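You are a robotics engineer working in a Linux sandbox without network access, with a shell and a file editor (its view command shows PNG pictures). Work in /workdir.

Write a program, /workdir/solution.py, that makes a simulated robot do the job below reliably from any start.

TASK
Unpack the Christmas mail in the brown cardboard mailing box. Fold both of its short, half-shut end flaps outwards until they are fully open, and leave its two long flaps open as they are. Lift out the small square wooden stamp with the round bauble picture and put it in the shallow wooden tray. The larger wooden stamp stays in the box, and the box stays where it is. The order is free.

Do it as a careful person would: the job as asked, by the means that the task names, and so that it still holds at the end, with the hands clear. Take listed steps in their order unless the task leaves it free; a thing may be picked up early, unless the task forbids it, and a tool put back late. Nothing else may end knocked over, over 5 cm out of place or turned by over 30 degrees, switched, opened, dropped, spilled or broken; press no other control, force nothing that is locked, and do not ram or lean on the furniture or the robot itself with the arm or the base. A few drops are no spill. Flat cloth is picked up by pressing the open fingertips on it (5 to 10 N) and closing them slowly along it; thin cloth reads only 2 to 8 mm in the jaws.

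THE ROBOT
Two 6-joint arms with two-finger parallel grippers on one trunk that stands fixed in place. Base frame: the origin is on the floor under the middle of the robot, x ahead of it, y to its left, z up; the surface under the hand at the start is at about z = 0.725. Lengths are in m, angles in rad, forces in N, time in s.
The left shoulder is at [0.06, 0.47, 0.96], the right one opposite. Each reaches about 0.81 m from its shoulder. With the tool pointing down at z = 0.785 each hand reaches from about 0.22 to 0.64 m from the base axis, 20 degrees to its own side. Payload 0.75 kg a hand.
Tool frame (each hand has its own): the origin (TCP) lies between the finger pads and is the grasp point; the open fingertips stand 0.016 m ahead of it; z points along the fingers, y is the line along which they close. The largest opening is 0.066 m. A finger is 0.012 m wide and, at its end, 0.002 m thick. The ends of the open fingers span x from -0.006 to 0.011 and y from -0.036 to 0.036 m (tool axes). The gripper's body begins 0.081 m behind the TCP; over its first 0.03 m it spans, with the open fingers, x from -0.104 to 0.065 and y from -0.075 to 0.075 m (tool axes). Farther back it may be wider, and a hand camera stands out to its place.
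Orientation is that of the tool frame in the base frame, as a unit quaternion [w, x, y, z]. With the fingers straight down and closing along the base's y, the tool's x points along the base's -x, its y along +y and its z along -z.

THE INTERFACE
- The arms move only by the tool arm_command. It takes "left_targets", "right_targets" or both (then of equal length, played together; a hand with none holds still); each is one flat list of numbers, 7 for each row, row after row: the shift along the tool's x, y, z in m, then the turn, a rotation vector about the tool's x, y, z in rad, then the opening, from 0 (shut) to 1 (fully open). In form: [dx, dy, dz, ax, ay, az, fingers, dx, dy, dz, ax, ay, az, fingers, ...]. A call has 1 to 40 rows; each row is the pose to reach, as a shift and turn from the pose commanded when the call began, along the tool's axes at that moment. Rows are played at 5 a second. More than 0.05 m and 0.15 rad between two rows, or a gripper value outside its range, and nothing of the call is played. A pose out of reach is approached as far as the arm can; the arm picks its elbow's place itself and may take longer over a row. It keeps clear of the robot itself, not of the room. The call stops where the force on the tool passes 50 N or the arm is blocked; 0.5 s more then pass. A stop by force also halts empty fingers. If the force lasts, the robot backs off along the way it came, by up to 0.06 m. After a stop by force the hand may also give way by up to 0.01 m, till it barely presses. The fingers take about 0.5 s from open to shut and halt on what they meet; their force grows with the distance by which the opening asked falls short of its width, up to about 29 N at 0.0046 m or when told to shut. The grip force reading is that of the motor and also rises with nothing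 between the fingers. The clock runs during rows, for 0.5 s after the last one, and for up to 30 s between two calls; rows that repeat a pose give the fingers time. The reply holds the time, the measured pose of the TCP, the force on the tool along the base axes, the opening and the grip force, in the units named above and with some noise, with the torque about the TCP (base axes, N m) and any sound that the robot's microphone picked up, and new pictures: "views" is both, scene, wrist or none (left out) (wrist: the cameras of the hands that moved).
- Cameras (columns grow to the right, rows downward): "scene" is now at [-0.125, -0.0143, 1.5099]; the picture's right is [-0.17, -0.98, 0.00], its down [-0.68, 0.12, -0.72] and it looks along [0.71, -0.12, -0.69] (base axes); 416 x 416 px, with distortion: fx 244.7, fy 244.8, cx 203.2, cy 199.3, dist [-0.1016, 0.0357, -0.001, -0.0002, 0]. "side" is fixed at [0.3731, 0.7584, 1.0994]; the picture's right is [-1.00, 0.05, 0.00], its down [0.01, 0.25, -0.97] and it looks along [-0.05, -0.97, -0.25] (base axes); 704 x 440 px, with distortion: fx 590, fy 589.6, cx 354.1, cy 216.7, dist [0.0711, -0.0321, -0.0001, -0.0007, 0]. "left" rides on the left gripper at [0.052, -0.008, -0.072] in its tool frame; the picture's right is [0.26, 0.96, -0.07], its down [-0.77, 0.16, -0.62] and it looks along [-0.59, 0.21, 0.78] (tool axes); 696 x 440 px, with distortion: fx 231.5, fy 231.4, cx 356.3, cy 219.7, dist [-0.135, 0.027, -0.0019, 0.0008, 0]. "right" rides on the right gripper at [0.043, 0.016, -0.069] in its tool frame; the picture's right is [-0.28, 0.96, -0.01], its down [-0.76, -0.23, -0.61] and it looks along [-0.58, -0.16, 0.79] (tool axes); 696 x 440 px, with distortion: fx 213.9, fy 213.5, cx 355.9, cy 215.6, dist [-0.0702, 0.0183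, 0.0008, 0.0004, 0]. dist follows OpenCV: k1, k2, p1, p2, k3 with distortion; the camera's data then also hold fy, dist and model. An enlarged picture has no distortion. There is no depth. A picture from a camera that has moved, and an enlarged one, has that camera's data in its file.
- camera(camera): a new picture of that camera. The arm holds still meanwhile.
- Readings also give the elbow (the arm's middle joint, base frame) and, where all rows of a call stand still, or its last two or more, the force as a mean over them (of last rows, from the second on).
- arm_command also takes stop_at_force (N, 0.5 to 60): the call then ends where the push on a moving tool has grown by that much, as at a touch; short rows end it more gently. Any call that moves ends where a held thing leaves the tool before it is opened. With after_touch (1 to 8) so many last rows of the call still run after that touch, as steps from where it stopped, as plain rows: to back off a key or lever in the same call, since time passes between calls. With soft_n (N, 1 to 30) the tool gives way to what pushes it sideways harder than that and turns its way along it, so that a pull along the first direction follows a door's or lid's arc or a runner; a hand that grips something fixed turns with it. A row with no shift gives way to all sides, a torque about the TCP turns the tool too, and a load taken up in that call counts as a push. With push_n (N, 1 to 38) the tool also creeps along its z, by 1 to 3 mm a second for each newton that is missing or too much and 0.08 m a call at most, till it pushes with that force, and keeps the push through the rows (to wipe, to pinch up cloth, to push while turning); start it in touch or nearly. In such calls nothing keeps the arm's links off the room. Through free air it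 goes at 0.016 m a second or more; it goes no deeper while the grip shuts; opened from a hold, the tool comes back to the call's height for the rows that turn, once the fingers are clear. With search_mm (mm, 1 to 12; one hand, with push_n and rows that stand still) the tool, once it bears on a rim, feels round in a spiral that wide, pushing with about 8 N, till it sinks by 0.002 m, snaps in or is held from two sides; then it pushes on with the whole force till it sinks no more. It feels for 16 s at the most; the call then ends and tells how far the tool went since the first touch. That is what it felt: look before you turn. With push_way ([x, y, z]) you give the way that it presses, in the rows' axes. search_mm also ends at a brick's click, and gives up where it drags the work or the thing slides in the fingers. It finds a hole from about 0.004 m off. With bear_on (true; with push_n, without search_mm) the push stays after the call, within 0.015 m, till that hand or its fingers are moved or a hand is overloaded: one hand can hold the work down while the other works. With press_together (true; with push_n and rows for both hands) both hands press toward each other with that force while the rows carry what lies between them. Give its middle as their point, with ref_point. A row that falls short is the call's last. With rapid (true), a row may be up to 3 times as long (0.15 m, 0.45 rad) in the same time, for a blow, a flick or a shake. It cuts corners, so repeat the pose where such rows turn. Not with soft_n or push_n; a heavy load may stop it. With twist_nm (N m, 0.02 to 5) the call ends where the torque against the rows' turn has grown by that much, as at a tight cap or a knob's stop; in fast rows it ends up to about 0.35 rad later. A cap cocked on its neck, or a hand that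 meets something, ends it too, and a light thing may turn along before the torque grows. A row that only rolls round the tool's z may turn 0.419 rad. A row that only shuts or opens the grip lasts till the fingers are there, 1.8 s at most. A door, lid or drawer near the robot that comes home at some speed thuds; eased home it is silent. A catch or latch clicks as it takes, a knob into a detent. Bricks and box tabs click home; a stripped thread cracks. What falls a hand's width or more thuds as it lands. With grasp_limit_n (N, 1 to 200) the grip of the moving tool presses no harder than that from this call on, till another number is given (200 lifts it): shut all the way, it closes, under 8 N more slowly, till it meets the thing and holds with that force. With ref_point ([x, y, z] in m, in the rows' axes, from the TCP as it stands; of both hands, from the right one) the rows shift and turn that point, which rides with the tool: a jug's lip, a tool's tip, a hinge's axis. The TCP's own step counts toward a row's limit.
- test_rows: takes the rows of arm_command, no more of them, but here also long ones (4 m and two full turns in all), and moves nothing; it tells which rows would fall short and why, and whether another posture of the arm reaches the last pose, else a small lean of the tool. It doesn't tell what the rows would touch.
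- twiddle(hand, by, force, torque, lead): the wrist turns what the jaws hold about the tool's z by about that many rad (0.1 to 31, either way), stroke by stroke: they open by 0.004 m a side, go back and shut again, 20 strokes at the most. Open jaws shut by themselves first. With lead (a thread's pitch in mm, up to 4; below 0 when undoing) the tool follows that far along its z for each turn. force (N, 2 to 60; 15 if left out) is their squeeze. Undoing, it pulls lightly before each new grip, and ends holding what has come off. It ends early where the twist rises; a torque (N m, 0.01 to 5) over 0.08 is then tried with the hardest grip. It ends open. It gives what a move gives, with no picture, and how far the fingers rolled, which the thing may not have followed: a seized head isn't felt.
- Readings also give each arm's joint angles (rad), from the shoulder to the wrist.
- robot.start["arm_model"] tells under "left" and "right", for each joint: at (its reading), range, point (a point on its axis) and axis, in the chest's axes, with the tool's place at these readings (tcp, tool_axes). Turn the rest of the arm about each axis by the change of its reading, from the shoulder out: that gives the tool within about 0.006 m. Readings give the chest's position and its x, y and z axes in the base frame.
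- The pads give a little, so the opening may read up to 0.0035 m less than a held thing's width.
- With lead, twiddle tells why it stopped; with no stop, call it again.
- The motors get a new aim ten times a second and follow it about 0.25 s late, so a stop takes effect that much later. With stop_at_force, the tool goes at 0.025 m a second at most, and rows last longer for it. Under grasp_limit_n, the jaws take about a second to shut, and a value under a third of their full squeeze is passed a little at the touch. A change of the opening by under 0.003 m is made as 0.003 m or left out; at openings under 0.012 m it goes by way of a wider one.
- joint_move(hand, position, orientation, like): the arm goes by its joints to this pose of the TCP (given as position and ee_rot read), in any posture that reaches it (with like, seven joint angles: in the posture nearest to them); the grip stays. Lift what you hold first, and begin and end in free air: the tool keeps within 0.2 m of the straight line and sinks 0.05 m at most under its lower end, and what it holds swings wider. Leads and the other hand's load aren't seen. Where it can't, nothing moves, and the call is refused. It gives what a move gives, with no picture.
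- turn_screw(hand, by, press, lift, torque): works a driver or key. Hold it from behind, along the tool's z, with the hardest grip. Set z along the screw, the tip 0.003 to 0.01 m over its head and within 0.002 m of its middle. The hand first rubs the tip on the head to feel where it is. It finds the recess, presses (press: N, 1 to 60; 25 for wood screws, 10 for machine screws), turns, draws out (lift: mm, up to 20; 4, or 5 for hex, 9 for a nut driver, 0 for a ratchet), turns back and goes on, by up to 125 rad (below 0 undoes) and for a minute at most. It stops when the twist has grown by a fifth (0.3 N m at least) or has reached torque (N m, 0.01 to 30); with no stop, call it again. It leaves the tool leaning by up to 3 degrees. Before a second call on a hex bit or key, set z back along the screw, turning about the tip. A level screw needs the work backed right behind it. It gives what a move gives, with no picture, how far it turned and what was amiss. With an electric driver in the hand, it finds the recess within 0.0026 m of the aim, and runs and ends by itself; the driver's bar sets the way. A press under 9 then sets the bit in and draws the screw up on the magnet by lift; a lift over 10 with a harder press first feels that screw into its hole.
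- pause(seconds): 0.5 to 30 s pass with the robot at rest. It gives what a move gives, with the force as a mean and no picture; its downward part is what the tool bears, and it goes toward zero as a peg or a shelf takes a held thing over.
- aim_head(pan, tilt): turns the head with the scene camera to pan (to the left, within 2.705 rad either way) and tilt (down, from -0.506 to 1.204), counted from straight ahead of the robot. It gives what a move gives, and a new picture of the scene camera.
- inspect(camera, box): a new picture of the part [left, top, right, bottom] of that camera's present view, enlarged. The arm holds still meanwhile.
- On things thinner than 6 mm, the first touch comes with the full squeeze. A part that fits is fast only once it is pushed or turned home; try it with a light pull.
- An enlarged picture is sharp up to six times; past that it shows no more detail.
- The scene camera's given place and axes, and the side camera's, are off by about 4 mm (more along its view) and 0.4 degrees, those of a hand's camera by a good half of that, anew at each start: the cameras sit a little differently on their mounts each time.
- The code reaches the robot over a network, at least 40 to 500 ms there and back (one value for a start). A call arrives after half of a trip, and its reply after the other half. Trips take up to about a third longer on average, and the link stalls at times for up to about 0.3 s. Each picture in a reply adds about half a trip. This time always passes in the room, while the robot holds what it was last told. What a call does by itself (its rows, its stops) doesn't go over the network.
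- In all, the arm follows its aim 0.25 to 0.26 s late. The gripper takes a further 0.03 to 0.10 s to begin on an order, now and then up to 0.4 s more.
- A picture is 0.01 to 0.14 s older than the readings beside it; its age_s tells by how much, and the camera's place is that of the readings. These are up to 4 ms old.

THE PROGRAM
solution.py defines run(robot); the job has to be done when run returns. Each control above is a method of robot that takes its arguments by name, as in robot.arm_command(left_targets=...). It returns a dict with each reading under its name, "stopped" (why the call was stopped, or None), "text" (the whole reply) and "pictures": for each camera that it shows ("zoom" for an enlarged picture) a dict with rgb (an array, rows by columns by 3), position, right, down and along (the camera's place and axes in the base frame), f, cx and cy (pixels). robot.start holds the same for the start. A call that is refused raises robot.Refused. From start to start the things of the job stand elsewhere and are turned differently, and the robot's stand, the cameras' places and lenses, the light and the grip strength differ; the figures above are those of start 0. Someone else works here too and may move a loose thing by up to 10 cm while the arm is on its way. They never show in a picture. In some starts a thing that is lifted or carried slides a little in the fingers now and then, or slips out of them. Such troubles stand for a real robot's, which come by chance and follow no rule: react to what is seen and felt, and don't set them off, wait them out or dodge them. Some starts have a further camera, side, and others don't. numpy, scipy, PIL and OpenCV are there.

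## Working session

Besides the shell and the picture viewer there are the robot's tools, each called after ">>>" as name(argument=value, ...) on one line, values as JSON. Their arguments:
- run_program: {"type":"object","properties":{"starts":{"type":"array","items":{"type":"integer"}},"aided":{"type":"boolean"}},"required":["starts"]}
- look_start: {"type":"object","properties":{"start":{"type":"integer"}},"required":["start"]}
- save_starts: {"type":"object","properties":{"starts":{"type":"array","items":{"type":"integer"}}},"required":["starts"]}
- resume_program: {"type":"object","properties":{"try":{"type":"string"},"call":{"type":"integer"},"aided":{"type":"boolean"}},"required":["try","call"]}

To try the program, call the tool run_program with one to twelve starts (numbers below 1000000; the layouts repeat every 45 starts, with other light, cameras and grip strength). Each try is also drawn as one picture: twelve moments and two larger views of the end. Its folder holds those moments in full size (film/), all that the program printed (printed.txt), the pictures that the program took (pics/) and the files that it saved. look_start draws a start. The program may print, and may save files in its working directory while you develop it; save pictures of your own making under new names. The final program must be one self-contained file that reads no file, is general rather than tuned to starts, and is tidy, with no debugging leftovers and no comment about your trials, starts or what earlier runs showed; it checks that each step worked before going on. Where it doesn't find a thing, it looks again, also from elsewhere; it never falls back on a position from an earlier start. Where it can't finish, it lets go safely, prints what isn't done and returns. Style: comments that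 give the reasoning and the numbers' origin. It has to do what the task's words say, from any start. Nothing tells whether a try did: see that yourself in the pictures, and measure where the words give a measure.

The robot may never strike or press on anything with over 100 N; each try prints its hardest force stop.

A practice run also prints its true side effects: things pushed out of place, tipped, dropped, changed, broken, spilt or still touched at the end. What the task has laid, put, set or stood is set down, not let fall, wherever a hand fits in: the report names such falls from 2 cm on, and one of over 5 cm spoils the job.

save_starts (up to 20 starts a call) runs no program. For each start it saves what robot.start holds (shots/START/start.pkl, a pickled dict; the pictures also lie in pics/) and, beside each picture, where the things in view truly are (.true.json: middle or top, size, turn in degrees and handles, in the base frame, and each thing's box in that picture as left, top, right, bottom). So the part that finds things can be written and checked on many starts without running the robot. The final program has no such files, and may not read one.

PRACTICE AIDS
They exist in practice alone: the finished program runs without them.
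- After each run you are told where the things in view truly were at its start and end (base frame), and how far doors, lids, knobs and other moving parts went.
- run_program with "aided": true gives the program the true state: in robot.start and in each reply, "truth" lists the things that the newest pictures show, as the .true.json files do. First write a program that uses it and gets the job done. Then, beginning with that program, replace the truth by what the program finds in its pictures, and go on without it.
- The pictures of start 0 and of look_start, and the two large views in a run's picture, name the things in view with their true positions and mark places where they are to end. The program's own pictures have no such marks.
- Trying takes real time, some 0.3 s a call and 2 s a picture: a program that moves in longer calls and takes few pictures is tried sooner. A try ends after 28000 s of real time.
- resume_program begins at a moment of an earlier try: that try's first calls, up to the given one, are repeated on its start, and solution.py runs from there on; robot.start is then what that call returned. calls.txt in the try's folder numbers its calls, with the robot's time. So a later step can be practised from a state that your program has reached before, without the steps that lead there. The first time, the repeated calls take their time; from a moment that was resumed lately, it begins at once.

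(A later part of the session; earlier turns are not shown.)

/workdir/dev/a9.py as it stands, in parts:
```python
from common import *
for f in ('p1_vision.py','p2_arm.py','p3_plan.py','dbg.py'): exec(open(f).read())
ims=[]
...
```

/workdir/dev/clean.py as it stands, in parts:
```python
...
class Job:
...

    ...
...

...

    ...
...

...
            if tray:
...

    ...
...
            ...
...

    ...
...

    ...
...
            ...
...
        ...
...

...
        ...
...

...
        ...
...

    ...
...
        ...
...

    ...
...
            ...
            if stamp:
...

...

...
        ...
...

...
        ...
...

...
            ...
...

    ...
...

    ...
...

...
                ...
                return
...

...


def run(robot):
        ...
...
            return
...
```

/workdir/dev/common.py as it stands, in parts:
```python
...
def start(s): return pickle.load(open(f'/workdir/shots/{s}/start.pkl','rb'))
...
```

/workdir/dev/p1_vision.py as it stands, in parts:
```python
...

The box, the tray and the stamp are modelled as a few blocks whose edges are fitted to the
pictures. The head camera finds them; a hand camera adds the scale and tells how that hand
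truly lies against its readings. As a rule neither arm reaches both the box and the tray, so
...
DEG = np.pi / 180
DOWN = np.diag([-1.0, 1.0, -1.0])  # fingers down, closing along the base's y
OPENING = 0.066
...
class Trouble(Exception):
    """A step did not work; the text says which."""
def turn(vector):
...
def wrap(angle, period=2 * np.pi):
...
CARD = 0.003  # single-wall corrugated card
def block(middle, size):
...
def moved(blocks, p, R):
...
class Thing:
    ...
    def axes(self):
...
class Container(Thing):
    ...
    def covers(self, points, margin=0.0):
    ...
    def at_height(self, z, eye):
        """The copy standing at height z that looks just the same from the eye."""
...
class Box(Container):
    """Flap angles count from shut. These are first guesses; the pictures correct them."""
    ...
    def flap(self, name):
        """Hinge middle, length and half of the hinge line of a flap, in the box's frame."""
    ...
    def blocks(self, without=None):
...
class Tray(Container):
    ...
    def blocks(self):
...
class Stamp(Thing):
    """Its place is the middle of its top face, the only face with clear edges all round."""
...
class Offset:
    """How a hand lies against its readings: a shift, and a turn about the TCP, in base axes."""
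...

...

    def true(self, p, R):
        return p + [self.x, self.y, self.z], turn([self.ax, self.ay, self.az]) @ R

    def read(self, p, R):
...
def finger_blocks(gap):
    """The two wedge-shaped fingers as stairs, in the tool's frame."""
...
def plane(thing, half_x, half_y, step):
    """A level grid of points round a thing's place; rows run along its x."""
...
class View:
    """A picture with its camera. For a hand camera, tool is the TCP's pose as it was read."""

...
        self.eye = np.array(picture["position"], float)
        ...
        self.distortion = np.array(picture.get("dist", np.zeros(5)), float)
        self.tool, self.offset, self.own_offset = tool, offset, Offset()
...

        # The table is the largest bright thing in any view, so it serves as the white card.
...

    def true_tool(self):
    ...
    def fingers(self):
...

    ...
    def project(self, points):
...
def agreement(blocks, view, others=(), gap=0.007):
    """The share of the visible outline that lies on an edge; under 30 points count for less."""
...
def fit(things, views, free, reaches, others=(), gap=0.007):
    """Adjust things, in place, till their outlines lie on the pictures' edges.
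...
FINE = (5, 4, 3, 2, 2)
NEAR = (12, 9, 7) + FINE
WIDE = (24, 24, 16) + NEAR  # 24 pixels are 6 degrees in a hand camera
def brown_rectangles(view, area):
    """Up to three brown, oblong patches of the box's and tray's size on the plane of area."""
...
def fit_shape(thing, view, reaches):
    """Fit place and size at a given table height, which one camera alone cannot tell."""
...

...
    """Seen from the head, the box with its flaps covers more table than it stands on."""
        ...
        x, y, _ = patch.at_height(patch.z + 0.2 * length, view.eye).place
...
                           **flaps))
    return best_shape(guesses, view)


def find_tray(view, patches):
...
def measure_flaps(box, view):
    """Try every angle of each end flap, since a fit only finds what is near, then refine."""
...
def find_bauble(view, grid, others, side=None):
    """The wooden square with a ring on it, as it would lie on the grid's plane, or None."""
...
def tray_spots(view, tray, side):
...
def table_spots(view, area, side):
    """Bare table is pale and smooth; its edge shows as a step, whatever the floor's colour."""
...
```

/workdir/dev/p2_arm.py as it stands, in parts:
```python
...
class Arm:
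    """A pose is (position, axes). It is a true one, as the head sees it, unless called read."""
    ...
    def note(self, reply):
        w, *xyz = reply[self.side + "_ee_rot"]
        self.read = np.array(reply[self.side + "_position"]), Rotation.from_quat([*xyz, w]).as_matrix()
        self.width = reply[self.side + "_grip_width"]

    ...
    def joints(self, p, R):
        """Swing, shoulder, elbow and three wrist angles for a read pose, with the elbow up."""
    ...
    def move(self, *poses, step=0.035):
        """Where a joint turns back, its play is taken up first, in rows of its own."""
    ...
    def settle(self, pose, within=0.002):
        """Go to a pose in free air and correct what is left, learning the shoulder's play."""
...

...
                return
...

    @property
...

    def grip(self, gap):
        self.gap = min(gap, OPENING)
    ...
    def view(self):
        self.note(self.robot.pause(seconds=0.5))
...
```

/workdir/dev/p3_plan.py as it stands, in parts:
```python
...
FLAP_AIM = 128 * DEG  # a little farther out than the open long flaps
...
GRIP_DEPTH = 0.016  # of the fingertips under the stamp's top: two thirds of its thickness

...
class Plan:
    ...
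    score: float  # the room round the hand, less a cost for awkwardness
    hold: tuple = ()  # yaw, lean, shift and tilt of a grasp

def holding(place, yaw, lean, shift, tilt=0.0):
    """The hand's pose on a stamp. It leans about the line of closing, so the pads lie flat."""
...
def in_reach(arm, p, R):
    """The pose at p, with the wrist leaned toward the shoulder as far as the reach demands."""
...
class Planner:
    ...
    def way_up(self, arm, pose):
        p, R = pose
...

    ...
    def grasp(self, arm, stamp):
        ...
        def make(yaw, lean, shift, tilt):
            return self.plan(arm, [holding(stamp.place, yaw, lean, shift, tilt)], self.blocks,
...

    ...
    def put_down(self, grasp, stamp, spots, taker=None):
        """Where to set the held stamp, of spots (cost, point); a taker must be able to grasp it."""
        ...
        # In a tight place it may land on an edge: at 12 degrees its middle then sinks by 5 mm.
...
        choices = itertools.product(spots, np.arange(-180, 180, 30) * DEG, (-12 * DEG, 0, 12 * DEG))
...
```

View /workdir/dev/v.png

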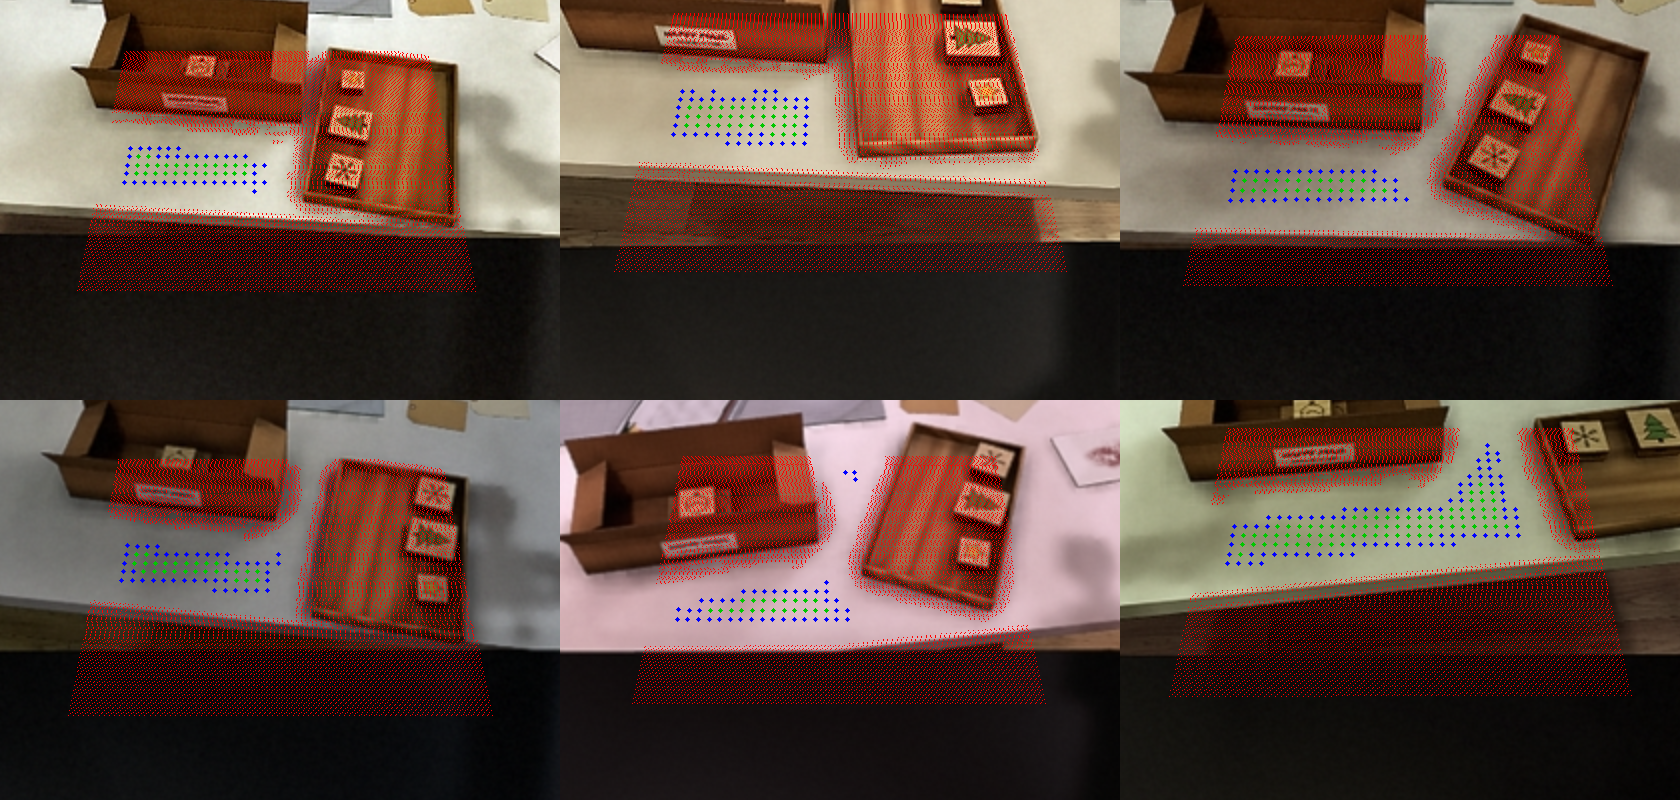

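```bash
cd /workdir/dev && python3 - <<'E'
s=open('p3_plan.py').read()
s=s.replace('''        count = int((self.safe_z - p[2]) / 0.04) + 1
        return [in_reach(arm, p + Z * rise, R)
                for rise in np.linspace(0, self.safe_z - p[2], max(count, 0) + 1)[1:]]''','''        rises = np.linspace(HOVER, max(self.safe_z - p[2], HOVER), 4)
        return [in_reach(arm, p + Z * rise, R) for rise in rises]''')
s=s.replace('''GRIP_DEPTH = 0.015 ''','''HOVER = 0.035  # this far above its grasp, the fingertips clear the stamp by 2 cm
GRIP_DEPTH = 0.016 ''')
s=s.replace("self.blocks, (lean, shift))","self.blocks,\n                             (yaw, lean, shift, tilt))").replace("lean, shift = grasp.hold","_, lean, shift, _ = grasp.hold").replace("# lean and shift of a grasp","# yaw, lean, shift and tilt of a grasp")
open('p3_plan.py','w').write(s)
s=open('p2_arm.py').read()
s=s.replace('''    def grip(self, gap):''','''    def touch_down(self):
        """Lower the hand till what it holds stands. Friction swamps the force reading, but the
        soft arm then stays behind its aim, at about 0.5 N a millimetre."""
        R, behind, short = self.pose[1], np.zeros(6), 0.0
        for _ in range(8):
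            aim = self.pose[0] - 0.008 * Z, R
            self.move(aim, step=0.004)
            behind += self.joints(*self.offset.read(*aim)) - self.joints(*self.read)
            short += self.pose[0][2] - aim[0][2]
            if short > 0.009:  # in free air it stays behind by 5 mm at most
                self.lead = self.lead + behind
                self.move(self.pose)  # takes the push off, so the hand won't drop as it opens
                return
        raise Trouble(f"the {self.side} hand found nothing to set the stamp on")

    @property
    def holds(self):
        return self.gap == 0 and self.width > 0.01

    def grip(self, gap):''')
s=s.replace('''        return View(self.robot.camera(camera=self.side)["pictures"][self.side], self.read, self.offset)''','''        picture = self.robot.camera(camera=self.side)["pictures"][self.side]
        return View(picture, self.read, self.offset, 0 if self.holds else self.width)''')
open('p2_arm.py','w').write(s)
s=open('p1_vision.py').read()
s=s.replace("def __init__(self, picture, tool=None, offset=None):","def __init__(self, picture, tool=None, offset=None, gap=OPENING):")
s=s.replace('''        self.tool, self.offset, self.own_offset = tool, offset, Offset()
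''','''        self.tool, self.offset, self.own_offset = tool, offset, Offset()
        # What hides the view rides with the tool; 4 mm more covers the camera's mounting.
        self.in_the_way = finger_blocks(gap - 0.004) if gap else np.array(
            [*finger_blocks(0.036), block(Z * 0.012, [0.064, 0.064, 0.034])])
''')
s=s.replace('''        """Hand pictures are taken with open fingers; 4 mm less covers the camera's mounting."""
        return () if self.tool is None else moved(finger_blocks(OPENING - 0.004), *self.true_tool())''','''        return () if self.tool is None else moved(self.in_the_way, *self.true_tool())''')
s=s.replace('''def find_box(view, patches):''','''def find_box(view, patches, **flaps):''').replace('''        guesses.append(Box(x, y, patch.z, patch.yaw + twist, length, 0.38 * length, 0.23 * length))''','''        guesses.append(Box(x, y, patch.z, patch.yaw + twist, length, 0.38 * length, 0.23 * length,
                           **flaps))''')
open('p1_vision.py','w').write(s)
E
cat > p4_job.py <<'E'


# ---------------------------------------------------------------------------------------------
# The job
# ---------------------------------------------------------------------------------------------

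FLAP_OPEN = 115 * DEG  # as far out as the wider of the two open long flaps
ROUNDS = 14  # five do the job: two flaps, two carries and the last look; the rest are retries


class Job:
    def __init__(self, robot):
        self.robot = robot
        self.arms = Arm(robot, "left"), Arm(robot, "right")
        self.calibration = {}
        self.box = self.tray = self.stamp = self.grasp = self.planner = None
        self.head = self.box_view = self.tray_view = None
        self.undone = ["the left flap", "the right flap", "the stamp"]

    def nearest(self, thing):
        return sorted(self.arms, key=lambda arm: np.linalg.norm(arm.shoulder - thing.place))

    # Moving about

    def travel(self, arm, pose):
        """Straight up out of whatever the hand is in, then across above the box."""
        if self.planner and arm.pose[0][2] < self.planner.safe_z - 0.02:
            arm.move(*self.planner.way_up(arm, arm.pose))
        if not arm.holds and arm.gap < OPENING:
            arm.grip(OPENING)
        arm.move(pose)

    def park(self, arm):
        """Ahead of its own shoulder, high and a little outwards, a hand hides nothing."""
        place = arm.shoulder * [1, 1.1, 1] + [0.26, 0, 0.14]
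        if np.linalg.norm(arm.pose[0] - place) > 0.03:
            self.travel(arm, (place, DOWN))

    # Looking with the head

    def zoom(self, point, half):
        """An enlarged head picture that shows half metres to each side of a point."""
        reach = half / np.linalg.norm(point - self.head.eye) * self.head.focal[0]
        middle = np.clip(self.head.project(point), reach, np.array(self.head.brown.shape[::-1]) - reach)
        box = [int(v) for v in (*(middle - reach), *(middle + reach))]
        return View(self.robot.inspect(camera="scene", box=box)["pictures"]["zoom"])

    def search_table(self):
        """Find box and tray anywhere on the table, turning the head if they aren't ahead."""
        # Till a hand has measured it, the table is taken as a forearm under the starting hands.
        z = self.box.z if self.box else np.mean(
            [self.robot.start[arm.side + "_position"][2] for arm in self.arms]) - 0.29
        flaps = {"left": self.box.left, "right": self.box.right} if self.box else {}
        for pan in (0.0, 0.3, -0.3):
            self.head = View(self.robot.aim_head(pan=pan, tilt=0.9)["pictures"]["scene"])
            area = Thing(*turn(Z * pan) @ [0.5, 0, z], 0)
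            view = self.zoom(area.place, 0.62)
            patches = brown_rectangles(view, area)
            box = find_box(view, patches, **flaps)
            tray = box and find_tray(view, [p for p in patches if not box.covers(p.place, 0.03)])
            if tray:
                return box, tray
        raise Trouble("the box and the tray were not both found")

    def check_places(self):
        self.box_view, self.tray_view = (self.zoom(t.place + 0.03 * Z, 0.28) for t in (self.box, self.tray))
        if not self.planner:
            fit_shape(self.box, self.box_view, NEAR)
            fit_shape(self.tray, self.tray_view, NEAR)
        fit([self.box], [self.box_view], [(self.box, "x y", 0.02), (self.box, "yaw", 0.1)], NEAR,
            self.tray.blocks())
        tray_fits = fit([self.tray], [self.tray_view], [(self.tray, "x y", 0.02), (self.tray, "yaw", 0.1)],
                        NEAR, self.box.blocks())
        return measure_flaps(self.box, self.box_view) > 0.75 and tray_fits > 0.7

    def survey(self):
        """With the hands out of the way, see where box and tray now are and how the flaps stand."""
        for arm in self.arms:
            self.park(arm)
        if not (self.planner and self.check_places()):
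            found = self.search_table()
            if self.planner:  # they were moved, and keep the sizes already measured
                found = [replace(old, x=new.x, y=new.y, yaw=new.yaw)
                         for old, new in zip((self.box, self.tray), found)]
            self.box, self.tray = found
            if not self.check_places():
                raise Trouble("the box or the tray is not seen clearly")
        if not self.planner:
            self.measure_height()
        self.planner = Planner(self.box, self.tray)

    # Looking with the hands

    def view_from_above(self, arm, point, z):
        """The hand camera sees past the fingers when the TCP stands a little short of the point."""
        self.travel(arm, in_reach(arm, np.array([point[0] - 0.04, point[1], z]), DOWN))
        return arm.view()

    def views_into_box(self, arm):
        along = 0.04 * self.box.axes[:, 1]
        return [self.view_from_above(arm, self.box.place + shift, self.box.top + 0.09)
                for shift in (along, -along)]

    def measure_height(self):
        """The head alone can't tell a near, small box from a far, large one; with a hand it can."""
        arm, eye = self.nearest(self.box)[0], self.box_view.eye
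        view = self.view_from_above(arm, self.box.place, arm.pose[0][2])
        results = []
        for z in self.box.z + np.arange(-0.12, 0.13, 0.03):
            box, view.offset = self.box.at_height(z, eye), Offset()
            score = fit([box], [self.box_view, view], [(box, "x y z length width height", 0.1),
                        *view.offset.unknown()], WIDE, self.tray.at_height(z, eye).blocks())
            results.append((score, box, view.offset))
        score, box, view.offset = max(results, key=lambda result: result[0])
        if score < 0.68:  # right heights score 0.8 or more, wrong ones up to 0.65
            raise Trouble("the hand and the head don't agree on the box")
        self.box, arm.offset = box, view.offset
        views = [view] + self.views_into_box(arm)
        free = [(box, "x y z length width height", 0.02), (box, "yaw front back", 0.05),
                (box, "end_flap long_flap", 0.01), *arm.offset.unknown()]
        free += [entry for view in views for entry in view.own_offset.unknown(0.15)]
        fit([box], [self.box_view] + views, free, NEAR, self.tray.at_height(box.z, eye).blocks())
        self.tray = self.tray.at_height(box.z, eye)
        self.calibration[arm] = arm.offset

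    def calibrate(self, arm):
        """Find how the second hand lies, from how it sees the tray and the box."""
        between = (self.tray.place + self.box.place) / 2 - 0.08 * X
        views = [self.view_from_above(arm, point, self.planner.safe_z + 0.04)
                 for point in (self.tray.place - 0.04 * X, between)]
        results = []
        for ax, ay in itertools.product((-0.05, 0.05), repeat=2):
            offset = views[0].offset = views[1].offset = Offset(ax=ax, ay=ay)
            results.append((fit([self.box, self.tray], views, offset.unknown(), WIDE), offset))
        score, offset = max(results, key=lambda result: result[0])
        if score < 0.5:
            raise Trouble(f"the {arm.side} hand doesn't see box and tray where they were")
        arm.offset = self.calibration[arm] = offset

    def look(self, arm, at=None):
        """Correct the hand's offset for this posture, and see that a thing hasn't been moved."""
        view = arm.view()
        view.offset = replace(self.calibration[arm])
        things = [self.box, self.tray]
        fit(things, [view], view.offset.unknown(0.3), NEAR)
        if at and agreement(at.blocks(), view, things[at is self.box].blocks()) < 0.5:
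            raise Trouble(f"the {type(at).__name__.lower()} is no longer where it was")
        arm.offset = view.offset
        return view

    # The flaps

    def open_flap(self, name):
        plans = (self.planner.flap(arm, name) for arm in self.nearest(self.box))
        plan = next(filter(None, plans), None)
        if not plan:
            raise Trouble(f"no hand gets at the {name} flap")
        self.approach(plan, self.box)
        plan.arm.move(*plan.way_in[1:])
        plan.arm.settle(plan.way_in[-1], 0.003)
        for pose in plan.work:  # a call for each, so that no error adds up
            plan.arm.move(pose, step=0.008)
        setattr(self.box, name, FLAP_AIM)
        plan.arm.move(*plan.way_out)

    def approach(self, plan, thing):
        if plan.arm not in self.calibration:
            self.calibrate(plan.arm)
        self.travel(plan.arm, plan.way_in[0])
        return self.look(plan.arm, thing)

    # The stamp

    def container_of(self, point):
        return next((thing for thing in (self.box, self.tray) if thing.covers(point)), None)

    def stamp_in_box(self):
        """Two views from above place it in height too; it may lie on the larger stamp or not."""
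        arm, box = self.nearest(self.box)[0], self.box
        views = self.views_into_box(arm)
        for view in views:
            view.offset = replace(self.calibration[arm])
            fit([box], [view], view.offset.unknown(0.15), NEAR, self.tray.blocks())
        grid = plane(replace(box, z=box.z + CARD + 2 * Stamp.THICK), box.width / 2, box.length / 2, 0.001)
        for view in views:
            stamp = find_bauble(view, grid, box.blocks())
            if stamp:
                fit([stamp], views, [(stamp, "x y z side", 0.005), (stamp, "yaw", 0.1)], FINE,
                    box.blocks(), 0.003)
                return stamp
        return None

    def stamp_near(self, point):
        """Look with the head for the stamp on the table or in the tray, within 12 cm of a point."""
        area = Thing(*point[:2], self.box.z + Stamp.THICK + Tray.BOARD * self.tray.covers(point), 0)
        return find_bauble(self.zoom(area.place, 0.14), plane(area, 0.12, 0.12, 0.001),
                           self.planner.blocks, self.stamp and self.stamp.side)

    def locate_stamp(self):
        stamp = None
        if self.stamp and not self.box.covers(self.stamp.place):
            stamp = self.stamp_near(self.stamp.place)
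        stamp = stamp or self.stamp_in_box()
        if not stamp:
            raise Trouble("the bauble stamp was not found")
        self.stamp = stamp

    def sight_stamp(self, view):
        """Place the stamp as this hand sees it; its known size tells how far off it is."""
        old = self.stamp
        new = find_bauble(view, plane(old, 0.05, 0.05, 0.001), self.planner.blocks, old.side)
        if not new or np.linalg.norm(new.place - old.place) > 0.015:
            raise Trouble("the stamp is no longer where it was")
        new.side = old.side
        fit([new], [view], [(new, "x y z", 0.003), (new, "side", 0.001), (new, "yaw", 0.1)], FINE,
            self.planner.blocks, 0.003)
        self.stamp = new

    def pick(self, plan):
        arm, (yaw, *hold) = plan.arm, plan.hold
        self.approach(plan, self.container_of(self.stamp.place))
        arm.move(*plan.way_in[1:])
        self.sight_stamp(arm.view())
        p, R = holding(self.stamp.place, yaw + wrap(self.stamp.yaw - yaw, np.pi / 2), *hold)
        arm.settle((p + (GRIP_DEPTH + 0.01) * Z, R))
        arm.move((p, R), step=0.008)
        arm.grip(0)
        if abs(arm.width - self.stamp.side) > 0.007:  # the pads give by up to 3.5 mm
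            arm.grip(OPENING)
            raise Trouble("the fingers did not close on the stamp's sides")
        self.grasp = plan
        arm.move(*self.planner.way_up(arm, (p, R)))

    def deliver(self, plan):
        arm, (p, R) = plan.arm, plan.work[0]
        target = self.container_of(p)
        if target:
            self.approach(plan, target)
        else:
            self.travel(arm, plan.way_in[0])
        arm.move(*plan.way_in[1:], (p + 0.016 * Z, R))
        arm.touch_down()
        arm.grip(arm.width + 0.016)
        self.stamp.x, self.stamp.y, _ = p
        arm.move(*self.planner.way_up(arm, arm.pose))

    def plan_delivery(self, grasp, table):
        """Into the tray if this hand reaches it, else onto the table for the other hand."""
        other = self.arms[grasp.arm is self.arms[0]]
        spots = tray_spots(self.tray_view, self.tray, self.stamp.side)
        plan = self.planner.put_down(grasp, self.stamp, spots)
        if not plan:
            spots = table_spots(table, self.middle, self.stamp.side)
            spots = [(cost + 0.03 * abs(p[1]), p) for cost, p in spots]
            plan = self.planner.put_down(grasp, self.stamp, spots, other)
        return plan

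    @property
    def middle(self):
        """The part of the table where the two arms' reaches overlap."""
        return Thing(0.35, 0, self.box.z, 0)

    def carry_stamp(self, table):
        held = any(arm.holds for arm in self.arms)
        grasps = [self.grasp] if held else (self.planner.grasp(arm, self.stamp)
                                            for arm in self.nearest(self.tray))
        for grasp in filter(None, grasps):
            delivery = self.plan_delivery(grasp, table)
            if delivery:
                self.park(self.arms[grasp.arm is self.arms[0]])
                if not held:
                    self.pick(grasp)
                self.deliver(delivery)
                return
        raise Trouble("no hand can take the stamp toward the tray")

    def advance(self):
        """Look at how things stand, and do the next thing that is still to do."""
        self.survey()
        flaps = [name for name in ("left", "right") if getattr(self.box, name) < FLAP_OPEN]
        self.undone = [f"the {name} flap" for name in flaps] + ["the stamp"]
        held = any(arm.holds for arm in self.arms)
        if flaps and not held:
            self.open_flap(flaps[0])
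            return
        table = self.zoom(self.middle.place, 0.28)
        if not held:
            self.locate_stamp()
        if not held and self.tray.covers(self.stamp.place, -0.02):
            self.undone.remove("the stamp")
        else:
            self.carry_stamp(table)


def run(robot):
    job = Job(robot)
    for _ in range(ROUNDS):
        try:
            job.advance()
        except (Trouble, robot.Refused) as trouble:
            print("Trying again:", trouble)
        if not job.undone:
            print("Done: both end flaps are open and the bauble stamp lies in the tray.")
            return
    print("Not done:", ", ".join(job.undone))
E
cat > tail.py <<'E'


# ---- practice logging ----
import pickle as _pk, time as _tm
np.set_printoptions(suppress=True,linewidth=200,precision=3)
_L=[]; _log=[]; _depth=[0]; _T={}
def _say(*a): _log.append('%3d '%len(_L)+'  '*_depth[0]+' '.join(str(x) for x in a))
def _f(x):
    if isinstance(x,Arm): return x.side
    if isinstance(x,Offset): return 'off(%.0f %.0f %.0f|%.1f %.1f %.1f)'%(x.x*1e3,x.y*1e3,x.z*1e3,x.ax/DEG,x.ay/DEG,x.az/DEG)
    if isinstance(x,Box): return 'box(%.3f %.3f %.3f y%.1f %.3f %.3f %.3f L%.0f R%.0f F%.0f B%.0f)'%(x.x,x.y,x.z,x.yaw/DEG,x.length,x.width,x.height,x.left/DEG,x.right/DEG,x.front/DEG,x.back/DEG)
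    if isinstance(x,Tray): return 'tray(%.3f %.3f y%.1f %.3f %.3f %.3f)'%(x.x,x.y,x.yaw/DEG,x.length,x.width,x.height)
    if isinstance(x,Stamp): return '%s(%.3f %.3f %.3f y%.1f s%.4f)'%(type(x).__name__,x.x,x.y,x.z,x.yaw/DEG,x.side)
    if isinstance(x,Plan): return 'plan(%s %.4f %s z%s %s)'%(x.arm.side,x.score,x.work[0][0],x.work[0][1][:,2],np.array(x.hold))
    if isinstance(x,(float,np.floating)): return '%.3f'%x
    if isinstance(x,(str,bool,int,np.bool_)) or x is None: return str(x)
    if isinstance(x,np.ndarray) and x.size==3: return str(x)
    if isinstance(x,(tuple,list)) and len(x)<3: return '['+' '.join(_f(y) for y in x)+']'
    return '.'
def _wrap(owner,name,after=None,quiet=False):
    fn=owner[name] if isinstance(owner,dict) else getattr(owner,name)
    def w(*a,**k):
        if not quiet: _say('>',name,*[_f(x) for x in a])
        _depth[0]+=1; t=_tm.time()
        try: r=fn(*a,**k)
        except Exception as e:
            _depth[0]-=1; _say('!',name,repr(e)); raise
        _depth[0]-=1
        if r is not None or after or quiet: _say('<',name,_f(r),after(r,*a) if after else '','%.0fs'%(_tm.time()-t))
        return r
    if isinstance(owner,dict): owner[name]=w
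    else: setattr(owner,name,w)
def _true(*names): return ' TRUE '+' '.join('%s %s %s %s %s'%(_T[n]['centre'],_T[n].get('foot_top_z',''),_T[n].get('size',''),[_T[n][k] for k in ('yaw','tilt','now') if k in _T[n]],'') for n in names if n in _T) if _T else ''
def _ag(v,j): return 'box %.2f tray %.2f'%(agreement(j.box.blocks(),v,j.tray.blocks()),agreement(j.tray.blocks(),v,j.box.blocks()))
_after={'check_places':lambda r,j:'%.2f %.2f '%(agreement(j.box.blocks(),j.box_view),agreement(j.tray.blocks(),j.tray_view,j.box.blocks()))+_f(j.box)+_f(j.tray)+(' TRUE %s'%[_T['mailing box %s flap'%n]['now'] for n in ('left','right')] if _T else ''),
 'measure_height':lambda r,j:_f(j.box)+_f(j.arms[0].offset)+_true('mailing box'),'calibrate':lambda r,j,a:_f(a.offset),
 'look':lambda r,j,a,*_:_f(a.offset)+_ag(r,j),'sight_stamp':lambda r,j,*_:_f(j.stamp)+_true('bauble stamp'),'locate_stamp':lambda r,j,*_:_f(j.stamp)+_true('bauble stamp')}
for _n,_v in list(vars(Job).items()):
    if callable(_v) and _n not in ('__init__','nearest','travel','park','zoom','container_of','view_from_above','views_into_box','approach','other'): _wrap(Job,_n,_after.get(_n),_n in ('look','check_places','sight_stamp'))
for _n in ('flap',): _wrap(Planner,_n,quiet=True)
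_wrap(Arm,'grip',lambda r,a,g:'%s width %.4f at %s'%(a.side,a.width,a.pose[0]),True)
_wrap(Arm,'touch_down',lambda r,a:'%s'%a.pose[0])
_wrap(Arm,'move',lambda r,a,*p:'%s %s err %s'%(a.side,p[-1][0],np.round(1000*(a.pose[0]-p[-1][0]))),True)
_wrap(globals(),'fit',lambda r,t,v,*_:_f(t[0])+str(len(v)),True)
class _Rec:
    def __init__(s,r): s._r=r; s.start=r.start; s.Refused=r.Refused
    def __getattr__(s,n):
        def call(**k):
            r=getattr(s._r,n)(**k); _L.append((n,k,r))
            for t in r.get('truth') or []: _T[t['name']+('_top' if 'top' in t else '')]=t
            if 'sound' in r.get('text','').lower() or 'heard' in r.get('text','').lower(): _say('SOUND',[l for l in r['text'].split('\n') if 'sound' in l.lower() or 'heard' in l.lower()])
            return r
        return call
_run=run
def run(robot):
    try: _run(_Rec(robot))
    finally:
        open('log.txt','w').write('\n'.join(_log)+'\n')
        _pk.dump((robot.start,_L),open('rec.pkl','wb'))
E
cat > build.sh <<'E'
#!/bin/bash
cd /workdir/dev
cat p1_vision.py p2_arm.py p3_plan.py p4_job.py > clean.py
if [ "$1" = final ]; then cp clean.py ../solution.py; else cat clean.py $1 tail.py > ../solution.py; fi
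python3 -c "exec(open('/workdir/solution.py').read())"
E
chmod +x build.sh
python3 - <<'E'
s=open('/workdir/dev/p1_vision.py').read()
s=s.replace('''    def true(self, p, R):''','''    def unknown(self, share=1.0):
        """Its numbers for a fit. The robot's description gives some millimetres and 2 to 6
        degrees; from one posture to another they change by a share of that."""
        return [(self, "x y z", share * 0.007), (self, "ax ay az", share * 0.06)]

    def true(self, p, R):''')
open('/workdir/dev/p1_vision.py','w').write(s)
E
./build.sh; df -h /workdir | tail -1
```

```text
/dev/vda        252G  1.9G   80G   3% /
```

>>> run_program(starts=[0], aided=true)

```text
start 0: the program ran to its end; ended at 691 s after 276 calls; force stops 0; side effects: none; picture: runs/009_start0/film.png
truly, at the start (base frame, m): mailing box left flap middle [0.465, 0.206, 0.804], turned to 30.0 degrees (shut 0.0, open 112.0); mailing box right flap middle [0.444, -0.055, 0.804], turned to 30.0 degrees (shut 0.0, open 106.0); bauble stamp middle [0.454, 0.075, 0.764], turned -95.0 degrees; wooden stamp tray top [0.433, -0.26, 0.731], turned 89.0 degrees; mailing box front flap middle [0.385, 0.081, 0.819], turned to 116.0 degrees (shut 0.0, open 116.0); star stamp middle [0.381, -0.189, 0.743], turned 94.0 degrees; tree stamp middle [0.384, -0.268, 0.743], turned 85.0 degrees; mailing box back flap middle [0.516, 0.07, 0.822], turned to 99.0 degrees (shut 0.0, open 99.0); wooden stamp tray middle [0.433, -0.26, 0.739], turned 89.0 degrees; snowflake stamp middle [0.382, -0.348, 0.743], turned 82.0 degrees; mailing box middle [0.454, 0.075, 0.759], turned -95.0 degrees; gingerbread stamp middle [0.454, 0.075, 0.74], turned -95.0 degrees
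truly, at the end (base frame, m): mailing box left flap middle [0.469, 0.246, 0.811], turned to 130.3 degrees (shut 0.0, open 112.0); mailing box right flap middle [0.441, -0.094, 0.809], turned to 137.1 degrees (shut 0.0, open 106.0); bauble stamp middle [0.455, 0.077, 0.764], turned -95.0 degrees; wooden stamp tray top [0.433, -0.26, 0.731], turned 89.0 degrees; mailing box back flap middle [0.516, 0.072, 0.822], turned to 99.0 degrees (shut 0.0, open 99.0); mailing box middle [0.455, 0.077, 0.759], turned -95.0 degrees; gingerbread stamp middle [0.455, 0.077, 0.74], turned -95.0 degrees; mailing box front flap middle [0.386, 0.083, 0.819], turned to 116.1 degrees (shut 0.0, open 116.0); white wrapping paper middle [0.699, 0.094, 0.745]; large cellophane bag middle [0.711, 0.069, 0.743]; paper gift bag middle [0.712, 0.09, 0.737]; star stamp middle [0.381, -0.189, 0.743], turned 94.0 degrees; wooden stamp tray middle [0.433, -0.26, 0.739], turned 89.0 degrees; tree stamp middle [0.384, -0.268, 0.743], turned 85.0 degrees; joy stamp middle [0.738, -0.151, 0.742], turned -156.0 degrees; humbug stamp middle [0.769, -0.11, 0.74], turned 154.0 degrees
truly, parts that move: mailing box left flap turns from 0 (shut) to 112 (open) degrees: 30 at the start, 30 to 130.3 on the way, 130.3 at the end; mailing box right flap turns from 0 (shut) to 106 (open) degrees: 30 at the start, 29.9 to 137.1 on the way, 137.1 at the end; mailing box front flap turns from 0 (shut) to 116 (open) degrees: 116 at the start, 116 to 116.1 on the way, 116.1 at the end; mailing box back flap turns from 0 (shut) to 99 (open) degrees: 99 at the start, 99 to 99 on the way, 99 at the end; embossing press lever turns from 0 (shut) to 23 (open) degrees: -0 at the start, -0 to -0 on the way, -0 at the end
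Trying again: the stamp is no longer where it was
Trying again: the stamp is no longer where it was
Trying again: the stamp is no longer where it was
Trying again: the stamp is no longer where it was
Trying again: the stamp is no longer where it was
Trying again: the stamp is no longer where it was
Trying again: the stamp is no longer where it was
Trying again: the stamp is no longer where it was
Trying again: the stamp is no longer where it was
Trying again: the stamp is no longer where it was
Trying again: the stamp is no longer where it was
Trying again: the stamp is no longer where it was
Not done: the stamp
```

```bash
cd /workdir && head -130 runs/009_start0/log.txt | cut -c1-220; ls runs/009_start0/pics | head -80 | tr '\n' ' '
```

```text
  0 > advance .
  0   > survey .
  2     < move None left [0.32  0.517 1.1  ] err [-2.  1.  0.] 6s
  4     < move None right [ 0.32  -0.517  1.1  ] err [-2. -1. -0.] 6s
  4     > search_table .
  6       < fit 0.699 box(0.392 -0.250 0.732 y-1.6 0.248 0.108 0.060 L30 R30 F115 B100)1 0s
  6       < fit 0.697 box(0.392 -0.250 0.732 y-1.5 0.248 0.108 0.060 L30 R30 F115 B100)1 0s
  6       < fit 0.900 box(0.457 0.076 0.732 y-4.7 0.308 0.116 0.069 L30 R30 F115 B100)1 0s
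  6       < fit 0.900 box(0.457 0.076 0.732 y-4.7 0.308 0.116 0.069 L30 R30 F115 B100)1 0s
  6       < fit 0.954 tray(0.435 -0.259 y-1.5 0.264 0.193 0.025)1 0s
  6       < fit 0.950 tray(0.435 -0.259 y-1.4 0.265 0.193 0.024)1 0s
  6     < search_table [box(0.457 0.076 0.732 y-4.7 0.308 0.116 0.069 L30 R30 F115 B100) tray(0.435 -0.259 y-1.5 0.264 0.193 0.025)]  2s
  8       < fit 0.899 box(0.458 0.075 0.732 y-4.8 0.311 0.119 0.065 L30 R30 F115 B100)1 0s
  8       < fit 0.944 tray(0.434 -0.262 y-1.4 0.263 0.194 0.027)1 0s
  8       < fit 0.899 box(0.458 0.075 0.732 y-4.8 0.311 0.119 0.065 L30 R30 F115 B100)1 0s
  8       < fit 0.944 tray(0.434 -0.262 y-1.4 0.263 0.194 0.027)1 0s
  8       < fit 0.905 box(0.458 0.076 0.732 y-4.8 0.311 0.119 0.065 L30 R32 F115 B100)1 0s
  8     < check_places True 0.91 0.94 box(0.458 0.076 0.732 y-4.8 0.311 0.119 0.065 L30 R32 F115 B100)tray(0.434 -0.262 y-1.4 0.263 0.194 0.027) TRUE [30.0, 30.0] 2s
  8     > measure_height .
 10       < move None left [0.418 0.076 1.1  ] err [ 2.  0. -2.] 8s
 12       < fit 0.647 box(0.537 0.086 0.629 y-4.8 0.352 0.135 0.074 L30 R32 F115 B100)2 0s
 12       < fit 0.647 box(0.537 0.086 0.630 y-4.8 0.352 0.135 0.074 L30 R32 F115 B100)2 0s
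 12       < fit 0.647 box(0.536 0.085 0.630 y-4.8 0.352 0.135 0.074 L30 R32 F115 B100)2 0s
 12       < fit 0.872 box(0.453 0.074 0.738 y-4.8 0.307 0.116 0.068 L30 R32 F115 B100)2 0s
 12       < fit 0.871 box(0.452 0.074 0.739 y-4.8 0.307 0.116 0.068 L30 R32 F115 B100)2 0s
 12       < fit 0.510 box(0.428 0.072 0.772 y-4.8 0.295 0.113 0.062 L30 R32 F115 B100)2 0s
 12       < fit 0.509 box(0.428 0.072 0.772 y-4.8 0.295 0.113 0.062 L30 R32 F115 B100)2 0s
 12       < fit 0.509 box(0.427 0.072 0.773 y-4.8 0.295 0.113 0.062 L30 R32 F115 B100)2 0s
 12       < fit 0.219 box(0.414 0.070 0.791 y-4.8 0.288 0.110 0.060 L30 R32 F115 B100)2 0s
 13       < move None left [0.416 0.114 0.951] err [ 1. -1.  1.] 4s
 16       < move None left [0.409 0.035 0.951] err [-1.  0. -1.] 2s
 18       < fit 0.904 box(0.456 0.075 0.734 y-4.7 0.309 0.117 0.068 L30 R32 F116 B99)4 0s
 18     < measure_height None box(0.456 0.075 0.734 y-4.7 0.309 0.117 0.068 L30 R32 F116 B99)off(4 4 11|1.6 1.6 -1.3) TRUE [0.454, 0.075, 0.759] [0.725, 0.794] [0.309, 0.117, 0.069] [-95.0, 0]  21s
 18   > open_flap . left
 18     < flap plan(left 0.0191 [0.468 0.186 0.836] z[ 0.041  0.498 -0.866] [])  0s
 19     < move None left [0.468 0.186 0.917] err [-0. -1.  1.] 4s
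 21       < fit 0.839 box(0.456 0.075 0.734 y-4.7 0.309 0.117 0.068 L30 R32 F116 B99)1 0s
 21     < look . off(3 3 12|1.2 1.5 -0.4)box 0.84 tray 0.00 2s
 22     < move None left [0.468 0.186 0.871] err [-0.  1.  1.] 2s
 23     < move None left [0.468 0.186 0.871] err [ 1. -1. -2.] 1s
 24     < move None left [0.468 0.186 0.836] err [-1.  0.  2.] 2s
 25     < move None left [0.47  0.211 0.841] err [-0. -0. -3.] 2s
 26     < move None left [0.471 0.222 0.855] err [-1.  1.  0.] 2s
 27     < move None left [0.472 0.235 0.863] err [-0. -1.  1.] 2s
 28     < move None left [0.473 0.247 0.865] err [ 0. -0.  0.] 2s
 29     < move None left [0.474 0.259 0.863] err [-0. -1.  0.] 2s
 30     < move None left [0.475 0.27  0.857] err [0. 0. 1.] 2s
 31     < move None left [0.475 0.27  0.917] err [ 1.  0. -0.] 2s
 31 > advance .
 31   > survey .
 33     < move None left [0.32  0.517 1.1  ] err [-3. -1.  5.] 6s
 35       < fit 0.878 box(0.457 0.077 0.734 y-4.8 0.309 0.117 0.068 L128 R32 F116 B99)1 0s
 35       < fit 0.936 tray(0.433 -0.261 y-1.4 0.262 0.194 0.027)1 0s
 35       < fit 0.923 box(0.457 0.077 0.734 y-4.8 0.309 0.117 0.068 L133 R31 F116 B99)1 0s
 35     < check_places True 0.92 0.94 box(0.457 0.077 0.734 y-4.8 0.309 0.117 0.068 L133 R31 F116 B99)tray(0.433 -0.261 y-1.4 0.262 0.194 0.027) TRUE [130.3, 29.9] 1s
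 35   > open_flap . right
 35     < flap plan(left 0.0191 [ 0.449 -0.035  0.838] z[-0.042 -0.498 -0.866] [])  0s
 37     < move None left [ 0.449 -0.035  0.917] err [-0.  1. -9.] 9s
 39       < fit 0.926 box(0.457 0.077 0.734 y-4.8 0.309 0.117 0.068 L133 R31 F116 B99)1 0s
 39     < look . off(4 4 9|0.7 1.1 -2.1)box 0.95 tray 0.91 1s
 40     < move None left [ 0.449 -0.035  0.873] err [1. 0. 1.] 3s
 41     < move None left [ 0.449 -0.035  0.873] err [ 0. -0.  0.] 1s
 42     < move None left [ 0.449 -0.035  0.838] err [-1.  1. -1.] 2s
 43     < move None left [ 0.447 -0.061  0.843] err [ 1.  1. -0.] 2s
 44     < move None left [ 0.446 -0.07   0.858] err [-0.  1. -7.] 3s
 45     < move None left [ 0.445 -0.08   0.865] err [ 0.  1. -2.] 2s
 46     < move None left [ 0.445 -0.089  0.869] err [-0. -1.  4.] 2s
 47     < move None left [ 0.444 -0.101  0.867] err [ 0. -1.  5.] 2s
 48     < move None left [ 0.443 -0.109  0.862] err [-0.  0. -2.] 2s
 49     < move None left [ 0.443 -0.109  0.917] err [-1.  1. -6.] 3s
 49 > advance .
 49   > survey .
 51     < move None left [0.32  0.517 1.1  ] err [-6.  1. -1.] 9s
 53       < fit 0.816 box(0.457 0.077 0.734 y-4.8 0.309 0.117 0.068 L133 R128 F116 B99)1 0s
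 53       < fit 0.925 tray(0.433 -0.261 y-1.4 0.262 0.194 0.027)1 0s
 53       < fit 0.863 box(0.457 0.077 0.734 y-4.8 0.309 0.117 0.068 L133 R138 F116 B99)1 0s
 53     < check_places True 0.86 0.92 box(0.457 0.077 0.734 y-4.8 0.309 0.117 0.068 L133 R138 F116 B99)tray(0.433 -0.261 y-1.4 0.262 0.194 0.027) TRUE [130.3, 137.1] 1s
 54   > locate_stamp .
 54     > stamp_in_box .
 56       < move None left [0.42  0.117 0.947] err [ 2.  3. -5.] 7s
 59       < move None left [0.413 0.037 0.947] err [-1. -1. -1.] 2s
 61       < fit 0.956 box(0.457 0.077 0.734 y-4.8 0.309 0.117 0.068 L133 R138 F116 B99)1 0s
 61       < fit 0.936 box(0.457 0.077 0.734 y-4.8 0.309 0.117 0.068 L133 R138 F116 B99)1 0s
 61       < fit 0.992 Stamp(0.457 0.077 0.783 y355.1 s0.0461)1 0s
 61       < fit 0.987 Stamp(0.457 0.077 0.783 y355.1 s0.0462)2 0s
 61     < stamp_in_box Stamp(0.457 0.077 0.783 y355.1 s0.0462)  12s
 61   < locate_stamp None Stamp(0.457 0.077 0.783 y355.1 s0.0462) TRUE [0.455, 0.077, 0.764] [0.752, 0.776] [0.046, 0.046, 0.024] [-95.0, 0]  12s
 61   > carry_stamp . .
 61     > plan_delivery . plan(left 0.0189 [0.458 0.077 0.783] z[-0.069  0.006 -0.998] [-0.086 -0.07   0.     0.   ]) .
 61     < plan_delivery plan(left 0.0082 [0.319 0.044 0.757] z[-0.07   0.    -0.998] [])  4s
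 61     > pick . plan(left 0.0189 [0.458 0.077 0.783] z[-0.069  0.006 -0.998] [-0.086 -0.07   0.     0.   ])
 62       < move None left [0.458 0.077 0.917] err [ 1. -1.  0.] 4s
 64         < fit 0.921 box(0.457 0.077 0.734 y-4.8 0.309 0.117 0.068 L133 R138 F116 B99)1 0s
 64       < look . off(4 3 10|1.3 1.8 -1.6)box 0.92 tray 0.00 2s
 65       < move None left [0.458 0.077 0.818] err [-0.  0.  1.] 3s
 67       ! sight_stamp Trouble('the stamp is no longer where it was')
 67     ! pick Trouble('the stamp is no longer where it was')
 67   ! carry_stamp Trouble('the stamp is no longer where it was')
 67 ! advance Trouble('the stamp is no longer where it was')
 67 > advance .
 67   > survey .
 68     < move None left [0.458 0.077 0.917] err [-1. -0. -5.] 3s
 70     < move None left [0.32  0.517 1.1  ] err [-7.  2.  3.] 7s
 72       < fit 0.862 box(0.457 0.077 0.734 y-4.8 0.309 0.117 0.068 L133 R138 F116 B99)1 0s
 72       < fit 0.925 tray(0.433 -0.261 y-1.4 0.262 0.194 0.027)1 0s
 72       < fit 0.862 box(0.457 0.077 0.734 y-4.8 0.309 0.117 0.068 L133 R138 F116 B99)1 0s
 72     < check_places True 0.86 0.92 box(0.457 0.077 0.734 y-4.8 0.309 0.117 0.068 L133 R138 F116 B99)tray(0.433 -0.261 y-1.4 0.262 0.194 0.027) TRUE [130.3, 137.1] 2s
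 73   > locate_stamp .
 73     > stamp_in_box .
 75       < move None left [0.42  0.117 0.947] err [ 3.  2. -5.] 7s
 78       < move None left [0.413 0.037 0.947] err [-1. -0. -2.] 2s
 80       < fit 0.956 box(0.457 0.077 0.734 y-4.8 0.309 0.117 0.068 L133 R138 F116 B99)1 0s
 80       < fit 0.934 box(0.457 0.077 0.734 y-4.8 0.309 0.117 0.068 L133 R138 F116 B99)1 0s
 80       < fit 0.992 Stamp(0.457 0.077 0.783 y355.1 s0.0460)1 0s
 80       < fit 0.991 Stamp(0.457 0.077 0.782 y355.1 s0.0463)2 0s
 80     < stamp_in_box Stamp(0.457 0.077 0.782 y355.1 s0.0463)  13s
 80   < locate_stamp None Stamp(0.457 0.077 0.782 y355.1 s0.0463) TRUE [0.455, 0.077, 0.764] [0.752, 0.776] [0.046, 0.046, 0.024] [-95.0, 0]  13s
 80   > carry_stamp . .
 80     > plan_delivery . plan(left 0.0189 [0.458 0.077 0.782] z[-0.07   0.006 -0.998] [-0.086 -0.07   0.     0.   ]) .
 80     < plan_delivery plan(left 0.0082 [0.319 0.044 0.757] z[-0.07   0.    -0.998] [])  4s
 80     > pick . plan(left 0.0189 [0.458 0.077 0.782] z[-0.07   0.006 -0.998] [-0.086 -0.07   0.     0.   ])
 81       < move None left [0.458 0.077 0.917] err [ 1. -1.  2.] 4s
 83         < fit 0.924 box(0.457 0.077 0.734 y-4.8 0.309 0.117 0.068 L133 R138 F116 B99)1 0s
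 83       < look . off(4 4 10|1.3 1.7 -1.5)box 0.92 tray 0.00 2s
 84       < move None left [0.458 0.077 0.817] err [ 1. -0. -0.] 2s
 86       ! sight_stamp Trouble('the stamp is no longer where it was')
 86     ! pick Trouble('the stamp is no longer where it was')
 86   ! carry_stamp Trouble('the stamp is no longer where it was')
 86 ! advance Trouble('the stamp is no longer where it was')
 86 > advance .
000_left.json 000_left.png 000_right.json 000_right.png 000_scene.json 000_scene.png 000_side.json 000_side.png 007_scene.json 007_scene.png 008_zoom.json 008_zoom.png 009_zoom.json 009_zoom.png 010_zoom.json 010_zoom.png 016_left.json 016_left.png 020_left.json 020_left.png 024_left.json 024_left.png 028_left.json 028_left.png 046_zoom.json 046_zoom.png 047_zoom.json 047_zoom.png 053_left.json 053_left.png 070_zoom.json 070_zoom.png 071_zoom.json 071_zoom.png 072_zoom.json 072_zoom.png 078_left.json 078_left.png 081_left.json 081_left.png 085_left.json 085_left.png 088_left.json 088_left.png 094_zoom.json 094_zoom.png 095_zoom.json 095_zoom.png 096_zoom.json 096_zoom.png 101_left.json 101_left.png 104_left.json 104_left.png 108_left.json 108_left.png 111_left.json 111_left.png 116_zoom.json 116_zoom.png 117_zoom.json 117_zoom.png 118_zoom.json 118_zoom.png 123_left.json 123_left.png 126_left.json 126_left.png 130_left.json 130_left.png 133_left.json 133_left.png 138_zoom.json 138_zoom.png 139_zoom.json 139_zoom.png 140_zoom.json 140_zoom.png 145_left.json 145_left.png 
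```

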